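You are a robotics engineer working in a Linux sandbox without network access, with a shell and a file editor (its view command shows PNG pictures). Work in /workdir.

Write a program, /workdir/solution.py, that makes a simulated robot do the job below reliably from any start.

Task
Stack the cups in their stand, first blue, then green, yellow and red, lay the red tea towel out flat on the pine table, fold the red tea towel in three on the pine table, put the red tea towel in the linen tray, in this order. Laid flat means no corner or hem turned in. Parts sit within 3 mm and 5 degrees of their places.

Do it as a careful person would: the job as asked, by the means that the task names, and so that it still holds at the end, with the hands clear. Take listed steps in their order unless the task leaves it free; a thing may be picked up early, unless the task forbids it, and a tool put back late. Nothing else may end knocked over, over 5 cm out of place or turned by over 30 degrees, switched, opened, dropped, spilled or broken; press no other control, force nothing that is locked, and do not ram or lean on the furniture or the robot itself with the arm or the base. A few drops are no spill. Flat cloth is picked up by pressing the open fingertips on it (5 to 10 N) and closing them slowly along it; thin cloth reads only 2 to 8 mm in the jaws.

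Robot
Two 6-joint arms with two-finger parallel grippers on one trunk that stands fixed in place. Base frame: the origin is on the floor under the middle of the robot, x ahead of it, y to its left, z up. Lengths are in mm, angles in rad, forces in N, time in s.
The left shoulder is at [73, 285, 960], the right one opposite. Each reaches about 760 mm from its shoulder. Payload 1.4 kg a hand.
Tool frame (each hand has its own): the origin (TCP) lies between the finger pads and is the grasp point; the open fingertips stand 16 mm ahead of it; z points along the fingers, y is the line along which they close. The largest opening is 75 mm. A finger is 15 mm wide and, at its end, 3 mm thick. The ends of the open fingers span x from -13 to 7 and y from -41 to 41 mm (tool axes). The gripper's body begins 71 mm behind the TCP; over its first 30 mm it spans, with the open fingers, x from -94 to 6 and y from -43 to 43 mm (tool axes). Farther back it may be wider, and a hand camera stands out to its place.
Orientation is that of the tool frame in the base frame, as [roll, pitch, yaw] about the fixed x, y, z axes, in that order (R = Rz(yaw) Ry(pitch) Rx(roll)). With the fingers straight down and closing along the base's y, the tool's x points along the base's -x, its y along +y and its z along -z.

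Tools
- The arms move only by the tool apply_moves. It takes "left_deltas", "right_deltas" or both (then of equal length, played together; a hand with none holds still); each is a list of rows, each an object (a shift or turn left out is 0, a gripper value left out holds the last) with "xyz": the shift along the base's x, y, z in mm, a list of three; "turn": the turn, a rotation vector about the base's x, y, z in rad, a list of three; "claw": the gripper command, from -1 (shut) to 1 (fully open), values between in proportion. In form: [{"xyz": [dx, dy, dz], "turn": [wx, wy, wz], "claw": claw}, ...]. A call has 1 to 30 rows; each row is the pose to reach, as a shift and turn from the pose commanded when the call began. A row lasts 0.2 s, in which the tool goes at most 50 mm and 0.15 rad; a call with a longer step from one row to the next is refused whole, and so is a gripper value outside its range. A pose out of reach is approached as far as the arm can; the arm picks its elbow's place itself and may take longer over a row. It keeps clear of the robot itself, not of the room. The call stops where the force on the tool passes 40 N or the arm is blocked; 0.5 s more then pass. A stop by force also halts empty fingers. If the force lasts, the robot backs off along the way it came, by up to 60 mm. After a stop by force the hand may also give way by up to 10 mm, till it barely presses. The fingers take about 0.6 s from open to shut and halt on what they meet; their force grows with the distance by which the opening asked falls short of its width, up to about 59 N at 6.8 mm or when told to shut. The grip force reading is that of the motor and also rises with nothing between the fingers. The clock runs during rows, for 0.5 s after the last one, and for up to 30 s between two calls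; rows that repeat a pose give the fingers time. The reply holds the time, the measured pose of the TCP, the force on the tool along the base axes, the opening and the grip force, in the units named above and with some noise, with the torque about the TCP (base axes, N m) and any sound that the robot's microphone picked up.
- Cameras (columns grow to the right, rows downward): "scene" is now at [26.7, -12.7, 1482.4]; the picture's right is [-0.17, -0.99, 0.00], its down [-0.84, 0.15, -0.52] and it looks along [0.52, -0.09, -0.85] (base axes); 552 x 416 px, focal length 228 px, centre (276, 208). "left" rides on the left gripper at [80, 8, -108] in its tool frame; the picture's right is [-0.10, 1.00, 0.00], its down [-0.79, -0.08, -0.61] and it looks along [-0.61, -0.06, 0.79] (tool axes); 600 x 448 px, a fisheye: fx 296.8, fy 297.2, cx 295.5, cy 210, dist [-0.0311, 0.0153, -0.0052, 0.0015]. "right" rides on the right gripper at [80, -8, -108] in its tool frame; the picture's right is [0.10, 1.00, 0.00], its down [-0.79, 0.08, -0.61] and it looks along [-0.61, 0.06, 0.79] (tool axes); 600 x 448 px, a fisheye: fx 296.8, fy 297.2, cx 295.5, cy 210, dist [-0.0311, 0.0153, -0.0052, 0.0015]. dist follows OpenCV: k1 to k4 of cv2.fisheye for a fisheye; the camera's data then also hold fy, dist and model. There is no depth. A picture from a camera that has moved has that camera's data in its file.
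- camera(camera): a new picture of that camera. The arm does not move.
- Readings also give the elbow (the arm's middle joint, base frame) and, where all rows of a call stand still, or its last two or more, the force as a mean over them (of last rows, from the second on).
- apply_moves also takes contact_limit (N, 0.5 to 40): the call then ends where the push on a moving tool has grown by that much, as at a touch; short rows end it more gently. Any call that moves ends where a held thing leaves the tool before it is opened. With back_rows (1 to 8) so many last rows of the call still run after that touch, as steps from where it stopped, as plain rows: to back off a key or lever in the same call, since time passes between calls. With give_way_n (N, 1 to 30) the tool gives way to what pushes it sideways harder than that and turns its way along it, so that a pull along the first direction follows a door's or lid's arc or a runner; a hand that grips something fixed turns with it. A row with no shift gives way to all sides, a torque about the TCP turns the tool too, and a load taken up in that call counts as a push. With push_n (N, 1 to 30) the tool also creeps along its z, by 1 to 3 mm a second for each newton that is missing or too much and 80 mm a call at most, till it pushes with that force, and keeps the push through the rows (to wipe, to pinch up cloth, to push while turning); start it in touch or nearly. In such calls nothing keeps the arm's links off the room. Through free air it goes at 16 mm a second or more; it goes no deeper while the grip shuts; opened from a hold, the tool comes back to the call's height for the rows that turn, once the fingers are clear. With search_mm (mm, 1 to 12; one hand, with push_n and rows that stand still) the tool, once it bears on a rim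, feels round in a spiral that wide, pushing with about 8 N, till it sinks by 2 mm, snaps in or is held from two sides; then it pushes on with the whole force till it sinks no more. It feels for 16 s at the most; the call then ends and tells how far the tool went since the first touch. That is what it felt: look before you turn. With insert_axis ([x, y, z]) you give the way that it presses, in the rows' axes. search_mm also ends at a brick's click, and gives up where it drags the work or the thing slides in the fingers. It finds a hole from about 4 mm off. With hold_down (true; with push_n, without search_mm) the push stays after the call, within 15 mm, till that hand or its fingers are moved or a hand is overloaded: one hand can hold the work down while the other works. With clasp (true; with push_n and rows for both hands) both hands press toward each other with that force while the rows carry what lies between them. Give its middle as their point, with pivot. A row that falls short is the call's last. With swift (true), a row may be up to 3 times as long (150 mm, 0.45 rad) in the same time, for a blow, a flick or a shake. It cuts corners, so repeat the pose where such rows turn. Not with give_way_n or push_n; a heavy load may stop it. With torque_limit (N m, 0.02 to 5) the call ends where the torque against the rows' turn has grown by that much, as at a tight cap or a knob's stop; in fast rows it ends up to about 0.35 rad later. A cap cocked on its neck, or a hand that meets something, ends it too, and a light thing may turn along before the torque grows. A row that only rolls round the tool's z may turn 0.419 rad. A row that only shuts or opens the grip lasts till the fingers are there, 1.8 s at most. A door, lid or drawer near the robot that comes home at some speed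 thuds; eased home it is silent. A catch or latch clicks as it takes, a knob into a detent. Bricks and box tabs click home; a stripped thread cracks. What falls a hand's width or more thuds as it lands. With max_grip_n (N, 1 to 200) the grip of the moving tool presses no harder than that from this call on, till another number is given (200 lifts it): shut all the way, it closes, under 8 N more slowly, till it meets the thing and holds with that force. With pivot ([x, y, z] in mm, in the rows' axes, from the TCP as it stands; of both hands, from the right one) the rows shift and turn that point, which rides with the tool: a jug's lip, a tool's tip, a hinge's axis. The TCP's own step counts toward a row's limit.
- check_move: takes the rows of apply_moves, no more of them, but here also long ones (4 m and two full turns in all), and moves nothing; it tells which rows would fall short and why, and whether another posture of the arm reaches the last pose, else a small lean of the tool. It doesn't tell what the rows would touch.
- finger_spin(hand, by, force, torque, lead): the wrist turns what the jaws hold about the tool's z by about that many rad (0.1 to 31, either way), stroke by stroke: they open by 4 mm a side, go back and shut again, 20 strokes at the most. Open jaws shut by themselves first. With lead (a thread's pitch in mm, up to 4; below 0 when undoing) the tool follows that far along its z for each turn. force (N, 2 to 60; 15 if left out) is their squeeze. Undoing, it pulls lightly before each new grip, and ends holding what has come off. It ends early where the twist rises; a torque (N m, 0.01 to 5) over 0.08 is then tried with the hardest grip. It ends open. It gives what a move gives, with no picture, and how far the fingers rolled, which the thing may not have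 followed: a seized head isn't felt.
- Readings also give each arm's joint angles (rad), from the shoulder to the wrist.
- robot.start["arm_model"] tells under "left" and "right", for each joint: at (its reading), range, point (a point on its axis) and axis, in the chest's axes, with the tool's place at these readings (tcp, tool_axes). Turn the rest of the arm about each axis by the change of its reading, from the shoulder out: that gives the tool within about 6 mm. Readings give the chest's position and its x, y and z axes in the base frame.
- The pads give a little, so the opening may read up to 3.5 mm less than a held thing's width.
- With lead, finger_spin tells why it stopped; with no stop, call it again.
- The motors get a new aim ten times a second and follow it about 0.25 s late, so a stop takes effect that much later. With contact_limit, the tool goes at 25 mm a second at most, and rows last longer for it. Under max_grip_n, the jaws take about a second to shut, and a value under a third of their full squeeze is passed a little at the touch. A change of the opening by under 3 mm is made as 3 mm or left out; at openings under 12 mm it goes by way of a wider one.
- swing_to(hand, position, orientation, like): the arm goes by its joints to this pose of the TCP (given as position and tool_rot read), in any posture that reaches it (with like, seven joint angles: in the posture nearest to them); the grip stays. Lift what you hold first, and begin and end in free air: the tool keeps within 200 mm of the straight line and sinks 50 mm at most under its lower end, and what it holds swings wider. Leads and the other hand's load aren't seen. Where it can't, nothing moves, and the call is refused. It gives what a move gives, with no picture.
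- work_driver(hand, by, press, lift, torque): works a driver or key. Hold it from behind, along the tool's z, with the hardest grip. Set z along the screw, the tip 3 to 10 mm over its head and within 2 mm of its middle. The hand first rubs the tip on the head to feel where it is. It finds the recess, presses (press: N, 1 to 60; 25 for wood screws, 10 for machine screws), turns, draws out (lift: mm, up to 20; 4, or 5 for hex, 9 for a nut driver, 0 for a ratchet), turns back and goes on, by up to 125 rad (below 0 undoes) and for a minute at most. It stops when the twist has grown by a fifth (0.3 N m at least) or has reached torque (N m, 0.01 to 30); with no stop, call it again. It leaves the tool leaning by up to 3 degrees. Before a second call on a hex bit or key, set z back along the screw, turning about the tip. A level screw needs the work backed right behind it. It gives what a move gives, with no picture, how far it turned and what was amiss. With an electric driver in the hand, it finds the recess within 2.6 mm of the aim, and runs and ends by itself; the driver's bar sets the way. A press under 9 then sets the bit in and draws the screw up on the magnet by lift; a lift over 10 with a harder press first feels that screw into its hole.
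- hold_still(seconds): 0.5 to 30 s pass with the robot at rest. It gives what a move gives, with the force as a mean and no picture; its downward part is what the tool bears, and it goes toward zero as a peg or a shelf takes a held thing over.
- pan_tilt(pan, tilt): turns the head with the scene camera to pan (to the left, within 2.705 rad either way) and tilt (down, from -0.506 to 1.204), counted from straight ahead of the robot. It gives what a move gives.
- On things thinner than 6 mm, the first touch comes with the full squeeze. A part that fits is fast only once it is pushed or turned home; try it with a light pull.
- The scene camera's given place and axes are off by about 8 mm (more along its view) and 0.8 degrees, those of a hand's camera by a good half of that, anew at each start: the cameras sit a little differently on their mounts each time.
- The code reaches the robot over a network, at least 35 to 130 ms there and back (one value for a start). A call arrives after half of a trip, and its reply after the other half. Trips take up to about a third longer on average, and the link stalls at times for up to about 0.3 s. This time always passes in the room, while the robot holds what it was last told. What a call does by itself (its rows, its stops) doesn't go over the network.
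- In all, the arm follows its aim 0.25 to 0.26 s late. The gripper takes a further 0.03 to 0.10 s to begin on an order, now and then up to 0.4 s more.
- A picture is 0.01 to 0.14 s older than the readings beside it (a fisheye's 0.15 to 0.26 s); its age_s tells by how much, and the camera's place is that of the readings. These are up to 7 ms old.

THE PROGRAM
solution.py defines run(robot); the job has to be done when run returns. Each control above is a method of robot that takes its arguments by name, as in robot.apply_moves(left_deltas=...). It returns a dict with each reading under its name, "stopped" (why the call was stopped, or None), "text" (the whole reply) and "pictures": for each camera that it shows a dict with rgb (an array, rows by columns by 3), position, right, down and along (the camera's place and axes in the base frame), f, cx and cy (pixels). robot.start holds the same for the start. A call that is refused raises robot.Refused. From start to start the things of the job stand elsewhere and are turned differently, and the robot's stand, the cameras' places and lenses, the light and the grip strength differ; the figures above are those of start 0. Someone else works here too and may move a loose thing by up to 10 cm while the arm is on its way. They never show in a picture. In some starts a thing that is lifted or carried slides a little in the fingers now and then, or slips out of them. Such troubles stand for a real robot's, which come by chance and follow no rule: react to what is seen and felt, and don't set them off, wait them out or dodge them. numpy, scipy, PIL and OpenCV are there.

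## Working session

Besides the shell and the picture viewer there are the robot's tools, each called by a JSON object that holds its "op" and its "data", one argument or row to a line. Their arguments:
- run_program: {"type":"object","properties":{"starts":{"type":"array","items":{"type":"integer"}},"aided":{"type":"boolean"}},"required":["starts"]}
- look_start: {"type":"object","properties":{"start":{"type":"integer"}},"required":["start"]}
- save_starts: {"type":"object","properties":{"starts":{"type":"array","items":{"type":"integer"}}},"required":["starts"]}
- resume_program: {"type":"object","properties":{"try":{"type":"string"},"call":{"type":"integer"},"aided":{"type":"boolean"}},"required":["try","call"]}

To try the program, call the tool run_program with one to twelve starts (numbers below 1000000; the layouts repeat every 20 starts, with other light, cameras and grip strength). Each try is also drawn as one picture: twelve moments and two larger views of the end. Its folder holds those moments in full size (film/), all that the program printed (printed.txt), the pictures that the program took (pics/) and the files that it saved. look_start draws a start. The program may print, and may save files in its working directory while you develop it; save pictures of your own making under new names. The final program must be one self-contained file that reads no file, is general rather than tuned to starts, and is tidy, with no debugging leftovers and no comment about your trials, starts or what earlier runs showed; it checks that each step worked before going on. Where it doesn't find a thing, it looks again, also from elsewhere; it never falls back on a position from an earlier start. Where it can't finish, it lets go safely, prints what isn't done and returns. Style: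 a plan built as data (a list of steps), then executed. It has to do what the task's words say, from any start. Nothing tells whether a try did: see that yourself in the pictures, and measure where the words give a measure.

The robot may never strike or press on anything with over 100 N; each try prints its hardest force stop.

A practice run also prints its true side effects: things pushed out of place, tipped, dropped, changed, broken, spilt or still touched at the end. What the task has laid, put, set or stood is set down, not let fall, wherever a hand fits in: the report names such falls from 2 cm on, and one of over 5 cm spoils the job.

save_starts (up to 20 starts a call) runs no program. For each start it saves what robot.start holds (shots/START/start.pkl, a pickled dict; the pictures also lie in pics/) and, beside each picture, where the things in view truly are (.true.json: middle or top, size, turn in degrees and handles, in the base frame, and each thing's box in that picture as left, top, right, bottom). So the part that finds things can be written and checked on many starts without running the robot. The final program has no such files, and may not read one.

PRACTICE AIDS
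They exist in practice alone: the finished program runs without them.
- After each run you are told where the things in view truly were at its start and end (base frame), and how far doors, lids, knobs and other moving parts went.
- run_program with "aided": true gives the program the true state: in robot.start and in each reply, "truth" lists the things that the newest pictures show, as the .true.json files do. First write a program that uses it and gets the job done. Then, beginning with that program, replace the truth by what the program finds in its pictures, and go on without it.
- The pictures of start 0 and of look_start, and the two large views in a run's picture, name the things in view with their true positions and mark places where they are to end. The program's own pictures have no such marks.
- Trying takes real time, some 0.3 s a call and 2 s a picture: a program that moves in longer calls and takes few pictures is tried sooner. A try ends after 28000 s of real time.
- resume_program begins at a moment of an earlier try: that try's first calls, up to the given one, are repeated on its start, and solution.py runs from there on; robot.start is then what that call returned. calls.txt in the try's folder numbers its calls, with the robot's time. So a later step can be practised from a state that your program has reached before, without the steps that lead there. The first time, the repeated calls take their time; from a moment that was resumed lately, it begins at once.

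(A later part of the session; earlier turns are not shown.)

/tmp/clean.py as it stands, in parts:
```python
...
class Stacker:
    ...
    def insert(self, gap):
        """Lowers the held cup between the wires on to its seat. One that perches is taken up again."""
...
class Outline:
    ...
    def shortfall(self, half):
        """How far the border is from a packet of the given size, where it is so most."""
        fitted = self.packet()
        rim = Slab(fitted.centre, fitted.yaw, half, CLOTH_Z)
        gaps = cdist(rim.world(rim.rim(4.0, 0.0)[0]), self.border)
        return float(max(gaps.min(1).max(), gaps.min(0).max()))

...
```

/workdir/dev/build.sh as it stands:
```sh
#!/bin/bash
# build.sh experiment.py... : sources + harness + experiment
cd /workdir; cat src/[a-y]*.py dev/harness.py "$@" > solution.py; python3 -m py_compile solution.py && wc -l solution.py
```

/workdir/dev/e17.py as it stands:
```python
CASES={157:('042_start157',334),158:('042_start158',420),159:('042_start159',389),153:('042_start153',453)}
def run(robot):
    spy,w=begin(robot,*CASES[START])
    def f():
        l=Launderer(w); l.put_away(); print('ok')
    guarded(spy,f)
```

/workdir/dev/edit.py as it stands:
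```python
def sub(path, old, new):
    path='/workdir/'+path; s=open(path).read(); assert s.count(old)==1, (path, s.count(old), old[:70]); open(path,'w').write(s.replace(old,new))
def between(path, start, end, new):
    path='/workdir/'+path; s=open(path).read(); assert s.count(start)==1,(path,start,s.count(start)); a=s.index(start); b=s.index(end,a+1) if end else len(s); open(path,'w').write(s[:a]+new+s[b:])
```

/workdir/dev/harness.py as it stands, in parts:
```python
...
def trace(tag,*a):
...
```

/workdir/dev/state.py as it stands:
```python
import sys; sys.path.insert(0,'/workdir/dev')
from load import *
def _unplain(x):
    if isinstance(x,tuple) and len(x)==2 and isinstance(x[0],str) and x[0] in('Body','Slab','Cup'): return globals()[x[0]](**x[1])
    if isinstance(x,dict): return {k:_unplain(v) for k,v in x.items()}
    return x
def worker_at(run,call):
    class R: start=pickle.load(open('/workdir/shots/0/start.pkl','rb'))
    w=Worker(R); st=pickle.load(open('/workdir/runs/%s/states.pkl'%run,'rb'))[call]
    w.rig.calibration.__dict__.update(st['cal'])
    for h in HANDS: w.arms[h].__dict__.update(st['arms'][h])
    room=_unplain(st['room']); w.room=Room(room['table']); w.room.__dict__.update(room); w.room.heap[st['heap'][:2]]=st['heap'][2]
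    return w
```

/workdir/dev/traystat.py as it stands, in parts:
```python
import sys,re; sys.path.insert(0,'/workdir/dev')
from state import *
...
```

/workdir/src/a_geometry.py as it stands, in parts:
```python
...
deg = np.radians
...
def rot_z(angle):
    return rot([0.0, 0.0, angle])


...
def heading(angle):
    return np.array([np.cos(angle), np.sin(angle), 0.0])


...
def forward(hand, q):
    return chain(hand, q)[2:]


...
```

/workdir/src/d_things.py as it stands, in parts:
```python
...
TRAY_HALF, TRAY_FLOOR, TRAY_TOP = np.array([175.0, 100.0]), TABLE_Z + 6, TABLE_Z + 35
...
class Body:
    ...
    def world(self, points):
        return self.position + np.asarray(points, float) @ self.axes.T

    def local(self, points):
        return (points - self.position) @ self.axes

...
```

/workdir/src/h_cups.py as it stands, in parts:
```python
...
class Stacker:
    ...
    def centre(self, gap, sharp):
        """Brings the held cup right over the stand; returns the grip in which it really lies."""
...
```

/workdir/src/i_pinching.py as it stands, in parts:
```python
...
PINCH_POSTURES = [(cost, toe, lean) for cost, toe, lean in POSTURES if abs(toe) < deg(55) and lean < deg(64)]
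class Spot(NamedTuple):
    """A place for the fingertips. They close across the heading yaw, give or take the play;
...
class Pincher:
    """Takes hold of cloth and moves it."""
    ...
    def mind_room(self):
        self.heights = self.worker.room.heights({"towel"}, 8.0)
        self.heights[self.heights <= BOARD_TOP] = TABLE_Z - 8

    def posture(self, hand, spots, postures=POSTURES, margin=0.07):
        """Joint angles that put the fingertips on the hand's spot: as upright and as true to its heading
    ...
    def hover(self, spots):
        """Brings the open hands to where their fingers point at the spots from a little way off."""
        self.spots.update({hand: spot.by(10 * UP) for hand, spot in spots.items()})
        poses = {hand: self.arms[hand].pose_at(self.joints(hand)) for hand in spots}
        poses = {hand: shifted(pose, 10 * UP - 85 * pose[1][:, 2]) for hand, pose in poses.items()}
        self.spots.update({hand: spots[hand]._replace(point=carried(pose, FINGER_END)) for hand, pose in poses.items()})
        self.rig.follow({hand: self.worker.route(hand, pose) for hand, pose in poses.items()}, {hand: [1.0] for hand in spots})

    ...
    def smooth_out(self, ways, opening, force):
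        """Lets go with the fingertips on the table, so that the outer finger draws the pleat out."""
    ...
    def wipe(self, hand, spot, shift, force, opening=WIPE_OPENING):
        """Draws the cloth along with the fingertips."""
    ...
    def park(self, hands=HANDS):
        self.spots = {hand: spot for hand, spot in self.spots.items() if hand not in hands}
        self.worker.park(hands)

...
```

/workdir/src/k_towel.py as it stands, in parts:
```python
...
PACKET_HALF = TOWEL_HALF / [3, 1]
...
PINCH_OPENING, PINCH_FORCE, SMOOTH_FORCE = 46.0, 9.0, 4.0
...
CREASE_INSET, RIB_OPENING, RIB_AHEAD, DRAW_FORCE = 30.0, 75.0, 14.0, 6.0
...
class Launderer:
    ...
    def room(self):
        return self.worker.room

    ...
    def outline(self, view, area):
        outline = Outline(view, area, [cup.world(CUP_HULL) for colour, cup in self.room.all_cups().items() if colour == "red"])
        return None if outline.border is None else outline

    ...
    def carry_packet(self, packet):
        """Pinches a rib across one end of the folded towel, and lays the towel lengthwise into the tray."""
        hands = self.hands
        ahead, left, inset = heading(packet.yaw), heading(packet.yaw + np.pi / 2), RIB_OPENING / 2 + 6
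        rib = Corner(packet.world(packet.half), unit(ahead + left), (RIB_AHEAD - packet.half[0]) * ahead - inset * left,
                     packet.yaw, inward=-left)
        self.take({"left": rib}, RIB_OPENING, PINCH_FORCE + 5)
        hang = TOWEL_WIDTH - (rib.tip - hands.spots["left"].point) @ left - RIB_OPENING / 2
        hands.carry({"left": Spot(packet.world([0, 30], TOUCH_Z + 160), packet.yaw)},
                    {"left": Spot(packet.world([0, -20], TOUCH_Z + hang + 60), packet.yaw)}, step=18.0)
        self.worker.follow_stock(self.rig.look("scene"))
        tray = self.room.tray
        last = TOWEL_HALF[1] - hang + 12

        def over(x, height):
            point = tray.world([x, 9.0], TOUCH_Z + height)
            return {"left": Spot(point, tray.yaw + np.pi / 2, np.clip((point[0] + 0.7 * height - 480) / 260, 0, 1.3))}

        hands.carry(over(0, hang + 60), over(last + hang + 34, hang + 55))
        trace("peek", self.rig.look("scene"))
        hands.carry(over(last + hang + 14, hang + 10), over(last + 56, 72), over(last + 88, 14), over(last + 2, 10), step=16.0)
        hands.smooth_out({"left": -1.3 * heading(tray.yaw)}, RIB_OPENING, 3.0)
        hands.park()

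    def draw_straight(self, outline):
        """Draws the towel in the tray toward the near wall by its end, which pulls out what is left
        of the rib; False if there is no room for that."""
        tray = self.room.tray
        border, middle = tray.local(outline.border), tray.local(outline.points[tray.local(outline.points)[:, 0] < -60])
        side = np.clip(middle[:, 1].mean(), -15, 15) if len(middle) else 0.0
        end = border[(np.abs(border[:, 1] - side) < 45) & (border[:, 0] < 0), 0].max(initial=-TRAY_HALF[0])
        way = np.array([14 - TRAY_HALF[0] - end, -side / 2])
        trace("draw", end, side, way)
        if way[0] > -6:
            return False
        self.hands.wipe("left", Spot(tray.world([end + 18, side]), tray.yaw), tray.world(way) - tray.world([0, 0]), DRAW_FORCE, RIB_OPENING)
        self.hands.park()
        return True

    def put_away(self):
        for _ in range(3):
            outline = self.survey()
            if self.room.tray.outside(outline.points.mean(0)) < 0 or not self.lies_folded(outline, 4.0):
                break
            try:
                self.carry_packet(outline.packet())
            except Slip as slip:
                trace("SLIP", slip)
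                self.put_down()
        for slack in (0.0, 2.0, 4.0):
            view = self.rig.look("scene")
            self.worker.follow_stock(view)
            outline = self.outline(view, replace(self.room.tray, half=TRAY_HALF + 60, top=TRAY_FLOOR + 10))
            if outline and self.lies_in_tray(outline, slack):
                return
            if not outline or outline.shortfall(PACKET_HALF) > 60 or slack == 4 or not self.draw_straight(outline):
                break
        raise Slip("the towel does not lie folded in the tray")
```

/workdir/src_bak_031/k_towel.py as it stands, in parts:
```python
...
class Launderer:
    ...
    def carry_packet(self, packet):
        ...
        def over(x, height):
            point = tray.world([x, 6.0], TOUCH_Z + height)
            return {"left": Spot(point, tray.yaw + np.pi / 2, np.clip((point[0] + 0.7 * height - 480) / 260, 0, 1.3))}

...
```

{"op": "resume_program", "data": {
  "try": "042_start157",
  "call": 334,
  "aided": true
}}

```text
start 157: the program ran to its end; ended at 697 s after 2 calls; force stops 0; side effects: none; picture: runs/043_start157/film.png
truly, at the start (base frame, mm): wire cup stand middle [572.0, -366.0, 815.0], turned 50.0 degrees; stacking cup middle [357.0, -244.0, 763.0], turned -12.0 degrees; stacking cup middle [496.0, -586.0, 767.0], turned -140.0 degrees; stacking cup middle [445.0, -342.0, 763.0], turned 159.0 degrees; stacking cup middle [295.0, -563.0, 769.0], turned 34.0 degrees; red tea towel middle [518.0, -160.0, 757.0], its own corners [[542.0, -67.0, 741.0], [457.0, -188.0, 741.0], [475.0, -255.0, 762.0], [599.0, -106.0, 741.0]], 21% lying open; linen tray top [480.0, 245.0, 746.0], turned -90.0 degrees; draining board middle [395.0, -475.0, 744.0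], turned -90.0 degrees; linen tray middle [480.0, 245.0, 757.0], turned -90.0 degrees
truly, at the end (base frame, mm): wire cup stand middle [573.0, -366.0, 815.0], turned 50.0 degrees; stacking cup middle [566.0, -360.0, 769.0], turned 140.0 degrees; stacking cup middle [566.0, -359.0, 808.0], turned 140.0 degrees; stacking cup middle [566.0, -360.0, 847.0], turned 140.0 degrees; stacking cup middle [565.0, -362.0, 886.0], turned 139.0 degrees; red tea towel middle [469.0, 254.0, 753.0], its own corners [[600.0, 337.0, 747.0], [606.0, 207.0, 763.0], [371.0, 166.0, 747.0], [385.0, 323.0, 747.0]], 29% lying open; pine table top [514.0, -120.0, 740.0], turned -90.0 degrees; linen tray top [480.0, 245.0, 746.0], turned -90.0 degrees; draining board middle [395.0, -475.0, 744.0], turned -90.0 degrees; linen tray middle [480.0, 245.0, 757.0], turned -90.0 degrees; door middle [-100.0, 672.0, 999.0], turned to 0.0 degrees (shut 0.0, open 100.0)
truly, parts that move: door turns from 0 (shut) to 100 (open) degrees: 0 at the start, 0 to 0 on the way, 0 at the end
Traceback (most recent call last):
  File "solution.py", line 2929, in guarded
    try: f()
         ~^^
  File "solution.py", line 2968, in f
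    l=Launderer(w); l.put_away(); print('ok')
                    ~~~~~~~~~~^^
  File "solution.py", line 2824, in put_away
    if not outline or outline.shortfall(PACKET_HALF) > 60 or slack == 4 or not self.draw_straight(outline):
                                                                               ~~~~~~~~~~~~~~~~~~^^^^^^^^^
  File "solution.py", line 2804, in draw_straight
    self.hands.wipe("left", Spot(tray.world([end + 18, side]), tray.yaw), tray.world(way) - tray.world([0, 0]), DRAW_FORCE, RIB_OPENING)
    ~~~~~~~~~~~~~~~^^^^^^^^^^^^^^^^^^^^^^^^^^^^^^^^^^^^^^^^^^^^^^^^^^^^^^^^^^^^^^^^^^^^^^^^^^^^^^^^^^^^^^^^^^^^^^^^^^^^^^^^^^^^^^^^^^^^^
  File "solution.py", line 2244, in wipe
    self.glide({hand: spot.by(45 * UP)}, opening=opening)
    ~~~~~~~~~~^^^^^^^^^^^^^^^^^^^^^^^^^^^^^^^^^^^^^^^^^^^
  File "solution.py", line 2126, in glide
    parts = int(max(length(spot.point - self.spots[hand].point) for hand, spot in stage.items()) / 45) + 1
                ~~~^^^^^^^^^^^^^^^^^^^^^^^^^^^^^^^^^^^^^^^^^^^^^^^^^^^^^^^^^^^^^^^^^^^^^^^^^^^^^
  File "solution.py", line 2126, in <genexpr>
    parts = int(max(length(spot.point - self.spots[hand].point) for hand, spot in stage.items()) / 45) + 1
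                                        ~~~~~~~~~~^^^^^^
KeyError: 'left'
```

```bash
cd /workdir; cat > /tmp/ed.py <<'E'
import sys; sys.path.insert(0,'/workdir/dev')
from edit import *
sub('src/k_towel.py','''        self.hands.wipe("left", Spot(tray.world([end + 18, side]), tray.yaw), tray.world(way) - tray.world([0, 0]), DRAW_FORCE, RIB_OPENING)
''','''        spot = Spot(tray.world([end + 18, side], TRAY_FLOOR + 6), tray.yaw, play=deg(13))
        self.hands.hover({"left": spot})
        self.hands.wipe("left", spot, rot_z(tray.yaw)[:, :2] @ way, DRAW_FORCE, RIB_OPENING)
''')
E
python3 /tmp/ed.py; dev/build.sh dev/e17.py
```

```text
2971 solution.py
```

{"op": "resume_program", "data": {
  "try": "042_start157",
  "call": 334,
  "aided": true
}}

```text
start 157: the program ran to its end; ended at 712 s after 10 calls; force stops 0; side effects: none; picture: runs/044_start157/film.png
truly, at the start (base frame, mm): wire cup stand middle [572.0, -366.0, 815.0], turned 50.0 degrees; stacking cup middle [357.0, -244.0, 763.0], turned -12.0 degrees; stacking cup middle [496.0, -586.0, 767.0], turned -140.0 degrees; stacking cup middle [445.0, -342.0, 763.0], turned 159.0 degrees; stacking cup middle [295.0, -563.0, 769.0], turned 34.0 degrees; red tea towel middle [518.0, -160.0, 757.0], its own corners [[542.0, -67.0, 741.0], [457.0, -188.0, 741.0], [475.0, -255.0, 762.0], [599.0, -106.0, 741.0]], 21% lying open; linen tray top [480.0, 245.0, 746.0], turned -90.0 degrees; draining board middle [395.0, -475.0, 744.0], turned -90.0 degrees; linen tray middle [480.0, 245.0, 757.0], turned -90.0 degrees
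truly, at the end (base frame, mm): wire cup stand middle [573.0, -366.0, 815.0], turned 50.0 degrees; stacking cup middle [566.0, -360.0, 769.0], turned 140.0 degrees; stacking cup middle [566.0, -359.0, 808.0], turned 140.0 degrees; stacking cup middle [566.0, -360.0, 847.0], turned 140.0 degrees; stacking cup middle [565.0, -362.0, 886.0], turned 139.0 degrees; red tea towel middle [463.0, 255.0, 752.0], its own corners [[600.0, 337.0, 747.0], [606.0, 207.0, 763.0], [333.0, 168.0, 747.0], [368.0, 324.0, 747.0]], 32% lying open; pine table top [514.0, -120.0, 740.0], turned -90.0 degrees; linen tray top [480.0, 245.0, 746.0], turned -90.0 degrees; door lever middle [189.0, 672.0, 1021.0], turned to -0.0 degrees (shut 0.0, open 40.0); draining board middle [395.0, -475.0, 744.0], turned -90.0 degrees; linen tray middle [480.0, 245.0, 757.0], turned -90.0 degrees; door middle [-100.0, 672.0, 999.0], turned to 0.0 degrees (shut 0.0, open 100.0)
truly, parts that move: door lever turns from 0 (shut) to 40 (open) degrees: -0 at the start, -0 to -0 on the way, -0 at the end; door turns from 0 (shut) to 100 (open) degrees: 0 at the start, 0 to 0 on the way, 0 at the end
FAIL the towel does not lie folded in the tray
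```

```bash
cd /workdir; cat runs/044_start157/trace.txt | cut -c1-220
```

```text
335 0s tinge [ 561.  -362.5  740. ] [0.57, 0.57, 0.8]
335 0s tinge [311.6 154.7 740. ] [0.0, 0.0, 0.0]
335 0s tinge [460. 246. 740.] [0.0, 0.0, 0.0]
335 0s standspots [[-15.    3.7   0. ]]
335 0s SURVEY 0.29 [269.9 165.1] 31.41 27.55 lane -36.0 TRUE 0.29 top 781 [[600,337,747],[606,207,763],[371,166,747],[385,323,747]] sides [131 239 158 215]
336 0s tinge [ 561.  -362.5  740. ] [0.57, 0.57, 0.8]
336 0s tinge [311.6 154.7 740. ] [0.0, 0.0, 0.0]
336 0s tinge [460. 246. 740.] [0.0, 0.0, 0.0]
336 0s standspots [[-15.    3.7   0. ]]
336 0s TRAY -4.0 0.28 [162.1 264. ] 32.63 TRUE 0.29 top 781 [[600,337,747],[606,207,763],[371,166,747],[385,323,747]] sides [131 239 158 215]
336 0s draw -128.93 1.32 [-32.1  -0.7]
340 705s wipe pos [371.  248.5 767.7] err [-2.7 -0.1 -0.3] rot [0.  0.5 0.1] F [ 1.3 -1.7  6.1] open 74.7
341 707s wiped [-32.1  -0.5   0. ] pos [348.2 248.6 768.3] err [6.7 0.6 0.3] rot [ 0.3 -1.7  0.1] F [2.9 0.7 3.7] open 74.7
344 712s tinge [ 561.  -362.5  740. ] [0.53, 0.59, 0.83]
344 712s tinge [287.6 154.8 740. ] [0.0, 0.0, 0.0]
344 712s tinge [460. 242. 740.] [0.0, 0.0, 0.0]
344 712s standspots [[-15.    3.7   0. ]]
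344 712s TRAY -4.0 0.31 [160.5 293.8] 27.44 TRUE 0.32 top 770 [[600,337,747],[606,207,763],[333,168,747],[368,324,747]] sides [131 276 160 232]
344 712s draw -155.53 0.35 [-5.5 -0.2]
344 712s FAIL the towel does not lie folded in the tray
344 712s END MB 146 cpu 2.94
```

```bash
cd /workdir; cat > /tmp/ed.py <<'E'
import sys; sys.path.insert(0,'/workdir/dev')
from edit import *
between('src/k_towel.py','    def draw_straight(self, outline):','    def put_away(self):','''    def draw_straight(self, outline):
        """Draws the towel in the tray out by the end that has more room, which also pulls out
        what is left of the rib."""
        tray = self.room.tray
        border = tray.local(outline.border)
        sign = -np.sign(border[:, 0].min() + border[:, 0].max())
        hem = border[sign * border[:, 0] > (sign * border[:, 0]).max() - 70]
        side = np.clip((hem[:, 1].min() + hem[:, 1].max()) / 2, -15, 15)
        end = (sign * hem[np.abs(hem[:, 1] - side) < 45, 0]).min(initial=TRAY_HALF[0] - 20)
        trace("draw", sign, end, side)
        spot = Spot(tray.world([sign * (end - 18), side], TRAY_FLOOR + 6), tray.yaw, play=deg(13))
        self.hands.hover({"left": spot})
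        self.hands.wipe("left", spot, rot_z(tray.yaw) @ [sign * (TRAY_HALF[0] - 10 - end), -side / 2, 0], DRAW_FORCE, RIB_OPENING)
        self.hands.park()

''')
sub('src/k_towel.py','''            if not outline or outline.shortfall(PACKET_HALF) > 60 or slack == 4 or not self.draw_straight(outline):
                break
''','''            if not outline or outline.shortfall(PACKET_HALF) > 60 or slack == 4:
                break
            self.draw_straight(outline)
''')
E
python3 /tmp/ed.py; dev/build.sh dev/e17.py
```

```text
2970 solution.py
```

{"op": "resume_program", "data": {
  "try": "042_start157",
  "call": 334,
  "aided": true
}}

```text
start 157: the program ran to its end; ended at 716 s after 10 calls; force stops 0; side effects: none; picture: runs/045_start157/film.png
truly, at the start (base frame, mm): wire cup stand middle [572.0, -366.0, 815.0], turned 50.0 degrees; stacking cup middle [357.0, -244.0, 763.0], turned -12.0 degrees; stacking cup middle [496.0, -586.0, 767.0], turned -140.0 degrees; stacking cup middle [445.0, -342.0, 763.0], turned 159.0 degrees; stacking cup middle [295.0, -563.0, 769.0], turned 34.0 degrees; red tea towel middle [518.0, -160.0, 757.0], its own corners [[542.0, -67.0, 741.0], [457.0, -188.0, 741.0], [475.0, -255.0, 762.0], [599.0, -106.0, 741.0]], 21% lying open; linen tray top [480.0, 245.0, 746.0], turned -90.0 degrees; draining board middle [395.0, -475.0, 744.0], turned -90.0 degrees; linen tray middle [480.0, 245.0, 757.0], turned -90.0 degrees
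truly, at the end (base frame, mm): wire cup stand middle [573.0, -366.0, 815.0], turned 50.0 degrees; stacking cup middle [566.0, -360.0, 769.0], turned 140.0 degrees; stacking cup middle [566.0, -359.0, 808.0], turned 140.0 degrees; stacking cup middle [566.0, -360.0, 847.0], turned 140.0 degrees; stacking cup middle [565.0, -362.0, 886.0], turned 139.0 degrees; red tea towel middle [500.0, 252.0, 752.0], its own corners [[641.0, 332.0, 747.0], [645.0, 203.0, 766.0], [380.0, 170.0, 747.0], [384.0, 322.0, 747.0]], 32% lying open; pine table top [514.0, -120.0, 740.0], turned -90.0 degrees; linen tray top [480.0, 245.0, 746.0], turned -90.0 degrees; door lever middle [189.0, 672.0, 1021.0], turned to -0.0 degrees (shut 0.0, open 40.0); draining board middle [395.0, -475.0, 744.0], turned -90.0 degrees; linen tray middle [480.0, 245.0, 757.0], turned -90.0 degrees; door middle [-100.0, 672.0, 999.0], turned to 0.0 degrees (shut 0.0, open 100.0)
truly, parts that move: door lever turns from 0 (shut) to 40 (open) degrees: -0 at the start, -0 to -0 on the way, -0 at the end; door turns from 0 (shut) to 100 (open) degrees: 0 at the start, 0 to 0 on the way, 0 at the end
ok
```

{"op": "resume_program", "data": {
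  "try": "042_start153",
  "call": 453,
  "aided": true
}}

```text
start 153: the program ran to its end; ended at 990 s after 18 calls; force stops 0; side effects: none; picture: runs/046_start153/film.png
truly, at the start (base frame, mm): wire cup stand middle [613.0, -238.0, 815.0], turned 66.0 degrees; stacking cup middle [478.0, -339.0, 771.0], turned -104.0 degrees; stacking cup middle [368.0, -303.0, 771.0], turned 18.0 degrees; stacking cup middle [442.0, -195.0, 763.0], turned 138.0 degrees; stacking cup middle [388.0, -487.0, 767.0], turned -165.0 degrees; red tea towel middle [517.0, 10.0, 759.0], its own corners [[528.0, 118.0, 741.0], [457.0, -12.0, 742.0], [483.0, -83.0, 755.0], [610.0, 30.0, 741.0]], 20% lying open; linen tray top [530.0, 345.0, 746.0], turned -90.0 degrees; draining board middle [445.0, -375.0, 744.0], turned -90.0 degrees
truly, at the end (base frame, mm): wire cup stand middle [617.0, -237.0, 815.0], turned 64.0 degrees; stacking cup middle [608.0, -234.0, 769.0], turned 162.0 degrees; stacking cup middle [610.0, -232.0, 808.0], turned 154.0 degrees; stacking cup middle [610.0, -233.0, 847.0], turned 153.0 degrees; stacking cup middle [610.0, -232.0, 886.0], turned 152.0 degrees; red tea towel middle [526.0, 338.0, 751.0], its own corners [[680.0, 401.0, 747.0], [666.0, 279.0, 756.0], [396.0, 257.0, 754.0], [441.0, 402.0, 747.0]], 34% lying open; pine table top [564.0, -20.0, 740.0], turned -90.0 degrees; linen tray top [530.0, 345.0, 746.0], turned -90.0 degrees; draining board middle [445.0, -375.0, 744.0], turned -90.0 degrees; linen tray middle [530.0, 345.0, 757.0], turned -90.0 degrees; door middle [-50.0, 772.0, 999.0], turned to 0.0 degrees (shut 0.0, open 100.0)
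truly, parts that move: door turns from 0 (shut) to 100 (open) degrees: 0 at the start, 0 to 0 on the way, 0 at the end
FAIL the towel does not lie folded in the tray
```

{"op": "resume_program", "data": {
  "try": "042_start159",
  "call": 389,
  "aided": true
}}

```text
start 159: the program ran to its end; ended at 792 s after 3 calls; force stops 0; side effects: none; picture: runs/047_start159/film.png
truly, at the start (base frame, mm): wire cup stand middle [723.0, -147.0, 815.0], turned -68.0 degrees; stacking cup middle [439.0, -391.0, 766.0], turned -61.0 degrees; stacking cup middle [372.0, -240.0, 771.0], turned -7.0 degrees; stacking cup middle [465.0, -195.0, 771.0], turned 91.0 degrees; stacking cup middle [333.0, -349.0, 767.0], turned 117.0 degrees; red tea towel middle [563.0, -15.0, 760.0], its own corners [[623.0, 65.0, 741.0], [501.0, -11.0, 741.0], [490.0, -76.0, 756.0], [671.0, -4.0, 741.0]], 23% lying open; pine table top [565.0, 30.0, 740.0], turned -90.0 degrees; linen tray top [530.0, 395.0, 746.0], turned -90.0 degrees; draining board middle [440.0, -273.0, 744.0], turned -91.0 degrees
truly, at the end (base frame, mm): wire cup stand middle [726.0, -151.0, 815.0], turned -62.0 degrees; stacking cup middle [718.0, -155.0, 769.0], turned -153.0 degrees; stacking cup middle [719.0, -155.0, 808.0], turned -153.0 degrees; stacking cup middle [718.0, -153.0, 847.0], turned -158.0 degrees; stacking cup middle [719.0, -153.0, 886.0], turned -159.0 degrees; red tea towel middle [549.0, 413.0, 751.0], its own corners [[690.0, 488.0, 769.0], [695.0, 379.0, 777.0], [416.0, 324.0, 747.0], [397.0, 464.0, 749.0]], 32% lying open; pine table top [565.0, 30.0, 740.0], turned -90.0 degrees; linen tray top [530.0, 395.0, 746.0], turned -90.0 degrees; linen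 tray middle [530.0, 395.0, 757.0], turned -90.0 degrees; draining board middle [439.0, -273.0, 744.0], turned -91.0 degrees
FAIL the left hand has no room to wipe
```

```bash
cd /workdir; for r in runs/04[5-7]_*; do echo $r; grep -v -E "tinge|standsp" $r/trace.txt | cut -c1-220; done
```

```text
runs/045_start157
335 0s SURVEY 0.29 [269.9 165.1] 31.41 27.55 lane -36.0 TRUE 0.29 top 781 [[600,337,747],[606,207,763],[371,166,747],[385,323,747]] sides [131 239 158 215]
336 0s TRAY -4.0 0.28 [162.1 264. ] 32.63 TRUE 0.29 top 781 [[600,337,747],[606,207,763],[371,166,747],[385,323,747]] sides [131 239 158 215]
336 0s draw 1.0 118.14 15.0
340 706s wipe pos [576.9 261.5 767.1] err [-4.5  0.  -2. ] rot [-0.2  0.8  0.1] F [-3.7 -1.   6.7] open 74.7
341 708s wiped [46.8 -7.7  0. ] pos [618.9 256.6 799.2] err [-15.    3.4  13. ] rot [-0.   3.  -0.1] F [ 0.7  1.5 19.8] open 74.7
344 716s TRAY -0.01 0.31 [165.  293.3] 22.77 TRUE 0.32 top 777 [[641,332,747],[645,203,766],[380,170,747],[384,322,747]] sides [130 268 152 257]
344 716s END MB 146 cpu 3.09
runs/046_start153
454 0s SURVEY 0.33 [319.7 163.9] 26.13 29.09 lane 56.0 TRUE 0.33 top 772 [[685,402,747],[670,281,757],[425,264,747],[442,397,747]] sides [122 246 134 243]
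455 0s TRAY -16.0 0.31 [160.3 313.9] 34.51 TRUE 0.33 top 772 [[685,402,747],[670,281,757],[425,264,747],[442,397,747]] sides [122 246 134 243]
455 0s draw 1.0 139.39 -7.94
459 967s wipe pos [641.  336.7 766.2] err [-3.1 -0.4 -3. ] rot [-0.3  0.7  0.1] F [1.7 0.2 7.1] open 74.7
460 969s wiped [25.6  3.9  0. ] pos [656.9 337.6 765.3] err [-12.8  -3.4  -4. ] rot [-0.3  2.7 -0.1] F [-8.9 -0.4  8.9] open 74.7
463 975s TRAY -12.0 0.31 [159.6 302. ] 29.29 TRUE 0.33 top 777 [[698,404,747],[692,282,756],[427,260,751],[450,404,747]] sides [122 266 146 248]
463 975s draw -1.0 115.91 -2.96
467 983s wipe pos [435.  342.8 767.2] err [-0.6 -0.1 -0.8] rot [-0.3  0.   0.1] F [-1.9  1.2  4.8] open 74.7
468 986s wiped [-49.1   1.7   0. ] pos [403.4 344.3 766.6] err [16.9 -0.2 -1.4] rot [-0.4 -3.8  0.3] F [ 5.5 -0.7  4.4] open 74.7
471 990s TRAY -12.27 0.32 [165.3 313.7] 30.09 TRUE 0.34 top 776 [[680,401,747],[666,279,756],[396,257,754],[441,402,747]] sides [123 271 152 239]
471 990s FAIL the towel does not lie folded in the tray
471 990s END MB 144 cpu 4.35
runs/047_start159
390 0s SURVEY 0.34 [325.1 160.1] 15.61 11.72 lane 120.0 TRUE 0.32 top 782 [[690,488,769],[695,379,777],[416,324,747],[397,464,749]] sides [109 286 141 295]
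391 0s TRAY 7.92 0.33 [157.4 316.7] 17.88 TRUE 0.32 top 782 [[690,488,769],[695,379,777],[416,324,747],[397,464,749]] sides [109 286 141 295]
391 0s draw -1.0 123.01 1.0
392 792s FAIL the left hand has no room to wipe
392 792s END MB 146 cpu 2.53
```

```bash
cd /workdir; cat > /tmp/ed.py <<'E'
import sys; sys.path.insert(0,'/workdir/dev')
from edit import *
between('src/k_towel.py','    def draw_straight(self, outline):','    def put_away(self):','''    def draw_straight(self, outline):
        """Draws the towel in the tray toward the near wall by its end, which also pulls out
        what is left of the rib."""
        tray = self.room.tray
        border = tray.local(outline.border)
        hem = border[border[:, 0] < border[:, 0].min() + 70]
        side = np.clip((hem[:, 1].min() + hem[:, 1].max()) / 2, -15, 15)
        end = hem[np.abs(hem[:, 1] - side) < 45, 0].max(initial=24 - TRAY_HALF[0])
        trace("draw", end, side)
        spot = Spot(tray.world([end + 24, side], TRAY_FLOOR + 6), tray.yaw, play=deg(13))
        self.hands.hover({"left": spot})
        self.hands.wipe("left", spot, rot_z(tray.yaw) @ [10 - TRAY_HALF[0] - end, -side / 2, 0], DRAW_FORCE, RIB_OPENING)
        self.hands.park()

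''')
sub('src/k_towel.py','for slack in (0.0, 2.0, 4.0):','for slack in (0.0, 3.0, 6.0):')
sub('src/k_towel.py','slack == 4:','slack == 6:')
sub('src/k_towel.py','tray.world([x, 9.0]','tray.world([x, 6.0]')
sub('src/k_towel.py','''over(last + 88, 14), over(last + 2, 10), step=16.0)
        hands.smooth_out({"left": -1.3 * heading(tray.yaw)}, RIB_OPENING, 3.0)''','''over(last + 88, 16), over(last + 2, 16), step=16.0)
        hands.smooth_out({"left": -1.3 * heading(tray.yaw)}, RIB_OPENING, SMOOTH_FORCE)''')
E
python3 /tmp/ed.py; cat > /tmp/t.py <<'E'
import sys; sys.path.insert(0,'/workdir/dev')
from state import *
for run,call in (('042_start159',389),('042_start158',420),('042_start157',334),('042_start153',453),('042_start171',403),('042_start163',420),('042_start154',368)):
    w=worker_at(run,call); P=Pincher(w); P.mind_room(); tray=w.room.tray; s=''
    for x in (-100,-120,-135,-141,-145,-149):
      for side in (-15,15):
        q=P.posture('left',{'left':Spot(tray.world([x,side],TRAY_FLOOR+6),tray.yaw,play=deg(13))},PINCH_POSTURES)
        s+=' %d:%s'%(x,'-' if q is None else '%.0f'%np.degrees(np.arccos(-forward('left',q)[1][2,2])))
    print(run,tray.centre.round(),round(np.degrees(tray.yaw),1),s)
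E
python3 /tmp/t.py; grep -v -E "tinge|standsp|peek" runs/042_start180/trace.txt | awk '$1<440' | grep -E "SLIP|stopped|DONE|TROUBLE|PLAN|plan|mishap|slip" | cut -c1-200 | head -40; sed -n 1,442p src/h_cups.py | grep -n "trace(" | cut -c1-140
```

```text
042_start159 [531. 403.] 0.4  -100:3 -100:3 -120:3 -120:3 -135:3 -135:3 -141:3 -141:3 -145:3 -145:3 -149:- -149:-
042_start158 [430. 296.] 0.0  -100:1 -100:1 -120:1 -120:1 -135:1 -135:1 -141:1 -141:1 -145:1 -145:1 -149:21 -149:21
042_start157 [483. 247.] -0.2  -100:6 -100:6 -120:6 -120:6 -135:6 -135:6 -141:6 -141:6 -145:6 -145:6 -149:4 -149:4
042_start153 [530. 345.] -0.2  -100:3 -100:3 -120:3 -120:3 -135:3 -135:3 -141:3 -141:3 -145:3 -145:3 -149:25 -149:23
042_start171 [483. 451.] -0.2  -100:2 -100:2 -120:2 -120:2 -135:2 -135:2 -141:2 -141:2 -145:2 -145:2 -149:5 -149:5
042_start163 [481. 398.] 0.1  -100:1 -100:1 -120:1 -120:1 -135:1 -135:1 -141:1 -141:1 -145:1 -145:1 -149:- -149:-
042_start154 [432. 297.] -0.1  -100:3 -100:3 -120:3 -120:3 -135:3 -135:3 -141:3 -141:3 -145:3 -145:3 -149:- -149:-
29 26s DONE find the things on the table
35 62s SLIP the fingers missed the yellow cup
91 164s [stopped] stopped in row 7 (right hand): the held thing left the tool; the commanded pose is now the measured one
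92 165s SLIP the right hand was stopped on its way
211 365s [stopped] stopped in row 29 (right hand): the held thing left the tool; the commanded pose is now the measured one
212 366s SLIP the right hand was stopped on its way
327 566s DONE stack the blue cup
349 606s [stopped] stopped in row 5 (right hand): the held thing left the tool; the commanded pose is now the measured one
350 607s SLIP the right hand was stopped on its way
401 691s DONE stack the green cup
419 725s DONE stack the yellow cup
437 760s DONE stack the red cup
169:        trace("see", colour, view, old, cup, cup.sure)
189:        trace("shut", opening, grip[0])
210:        trace("down", self.arm.opening, self.arm.pose[0] - pose[0])
271:        trace("held", cup.match, grip_of(cup, view.tool)[0], np.degrees(turn_of(grip_of(cup, view.tool)[1] @ axes.T)), len(fits))
285:        trace("both", "", view, held, held, self.room.stand, stand, seat.local(stand.position), np.degrees(turn))
291:            trace("mouth", top.match, mouth)
342:            trace("lower", height, miss, self.arm.force)
362:        trace("lower", seat + 3, self.room.seat(gap, seat + 3).local(body_in(self.arm.pose, grip).position), self.arm.force)
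368:        trace("LEAN", colour, np.degrees(lean), clearness)
378:        trace("LOOKOUT", lookout and lookout[0])
403:        trace("ADVANCE", colour, gap, blocking)
437:                trace("SLIP", slip)
```

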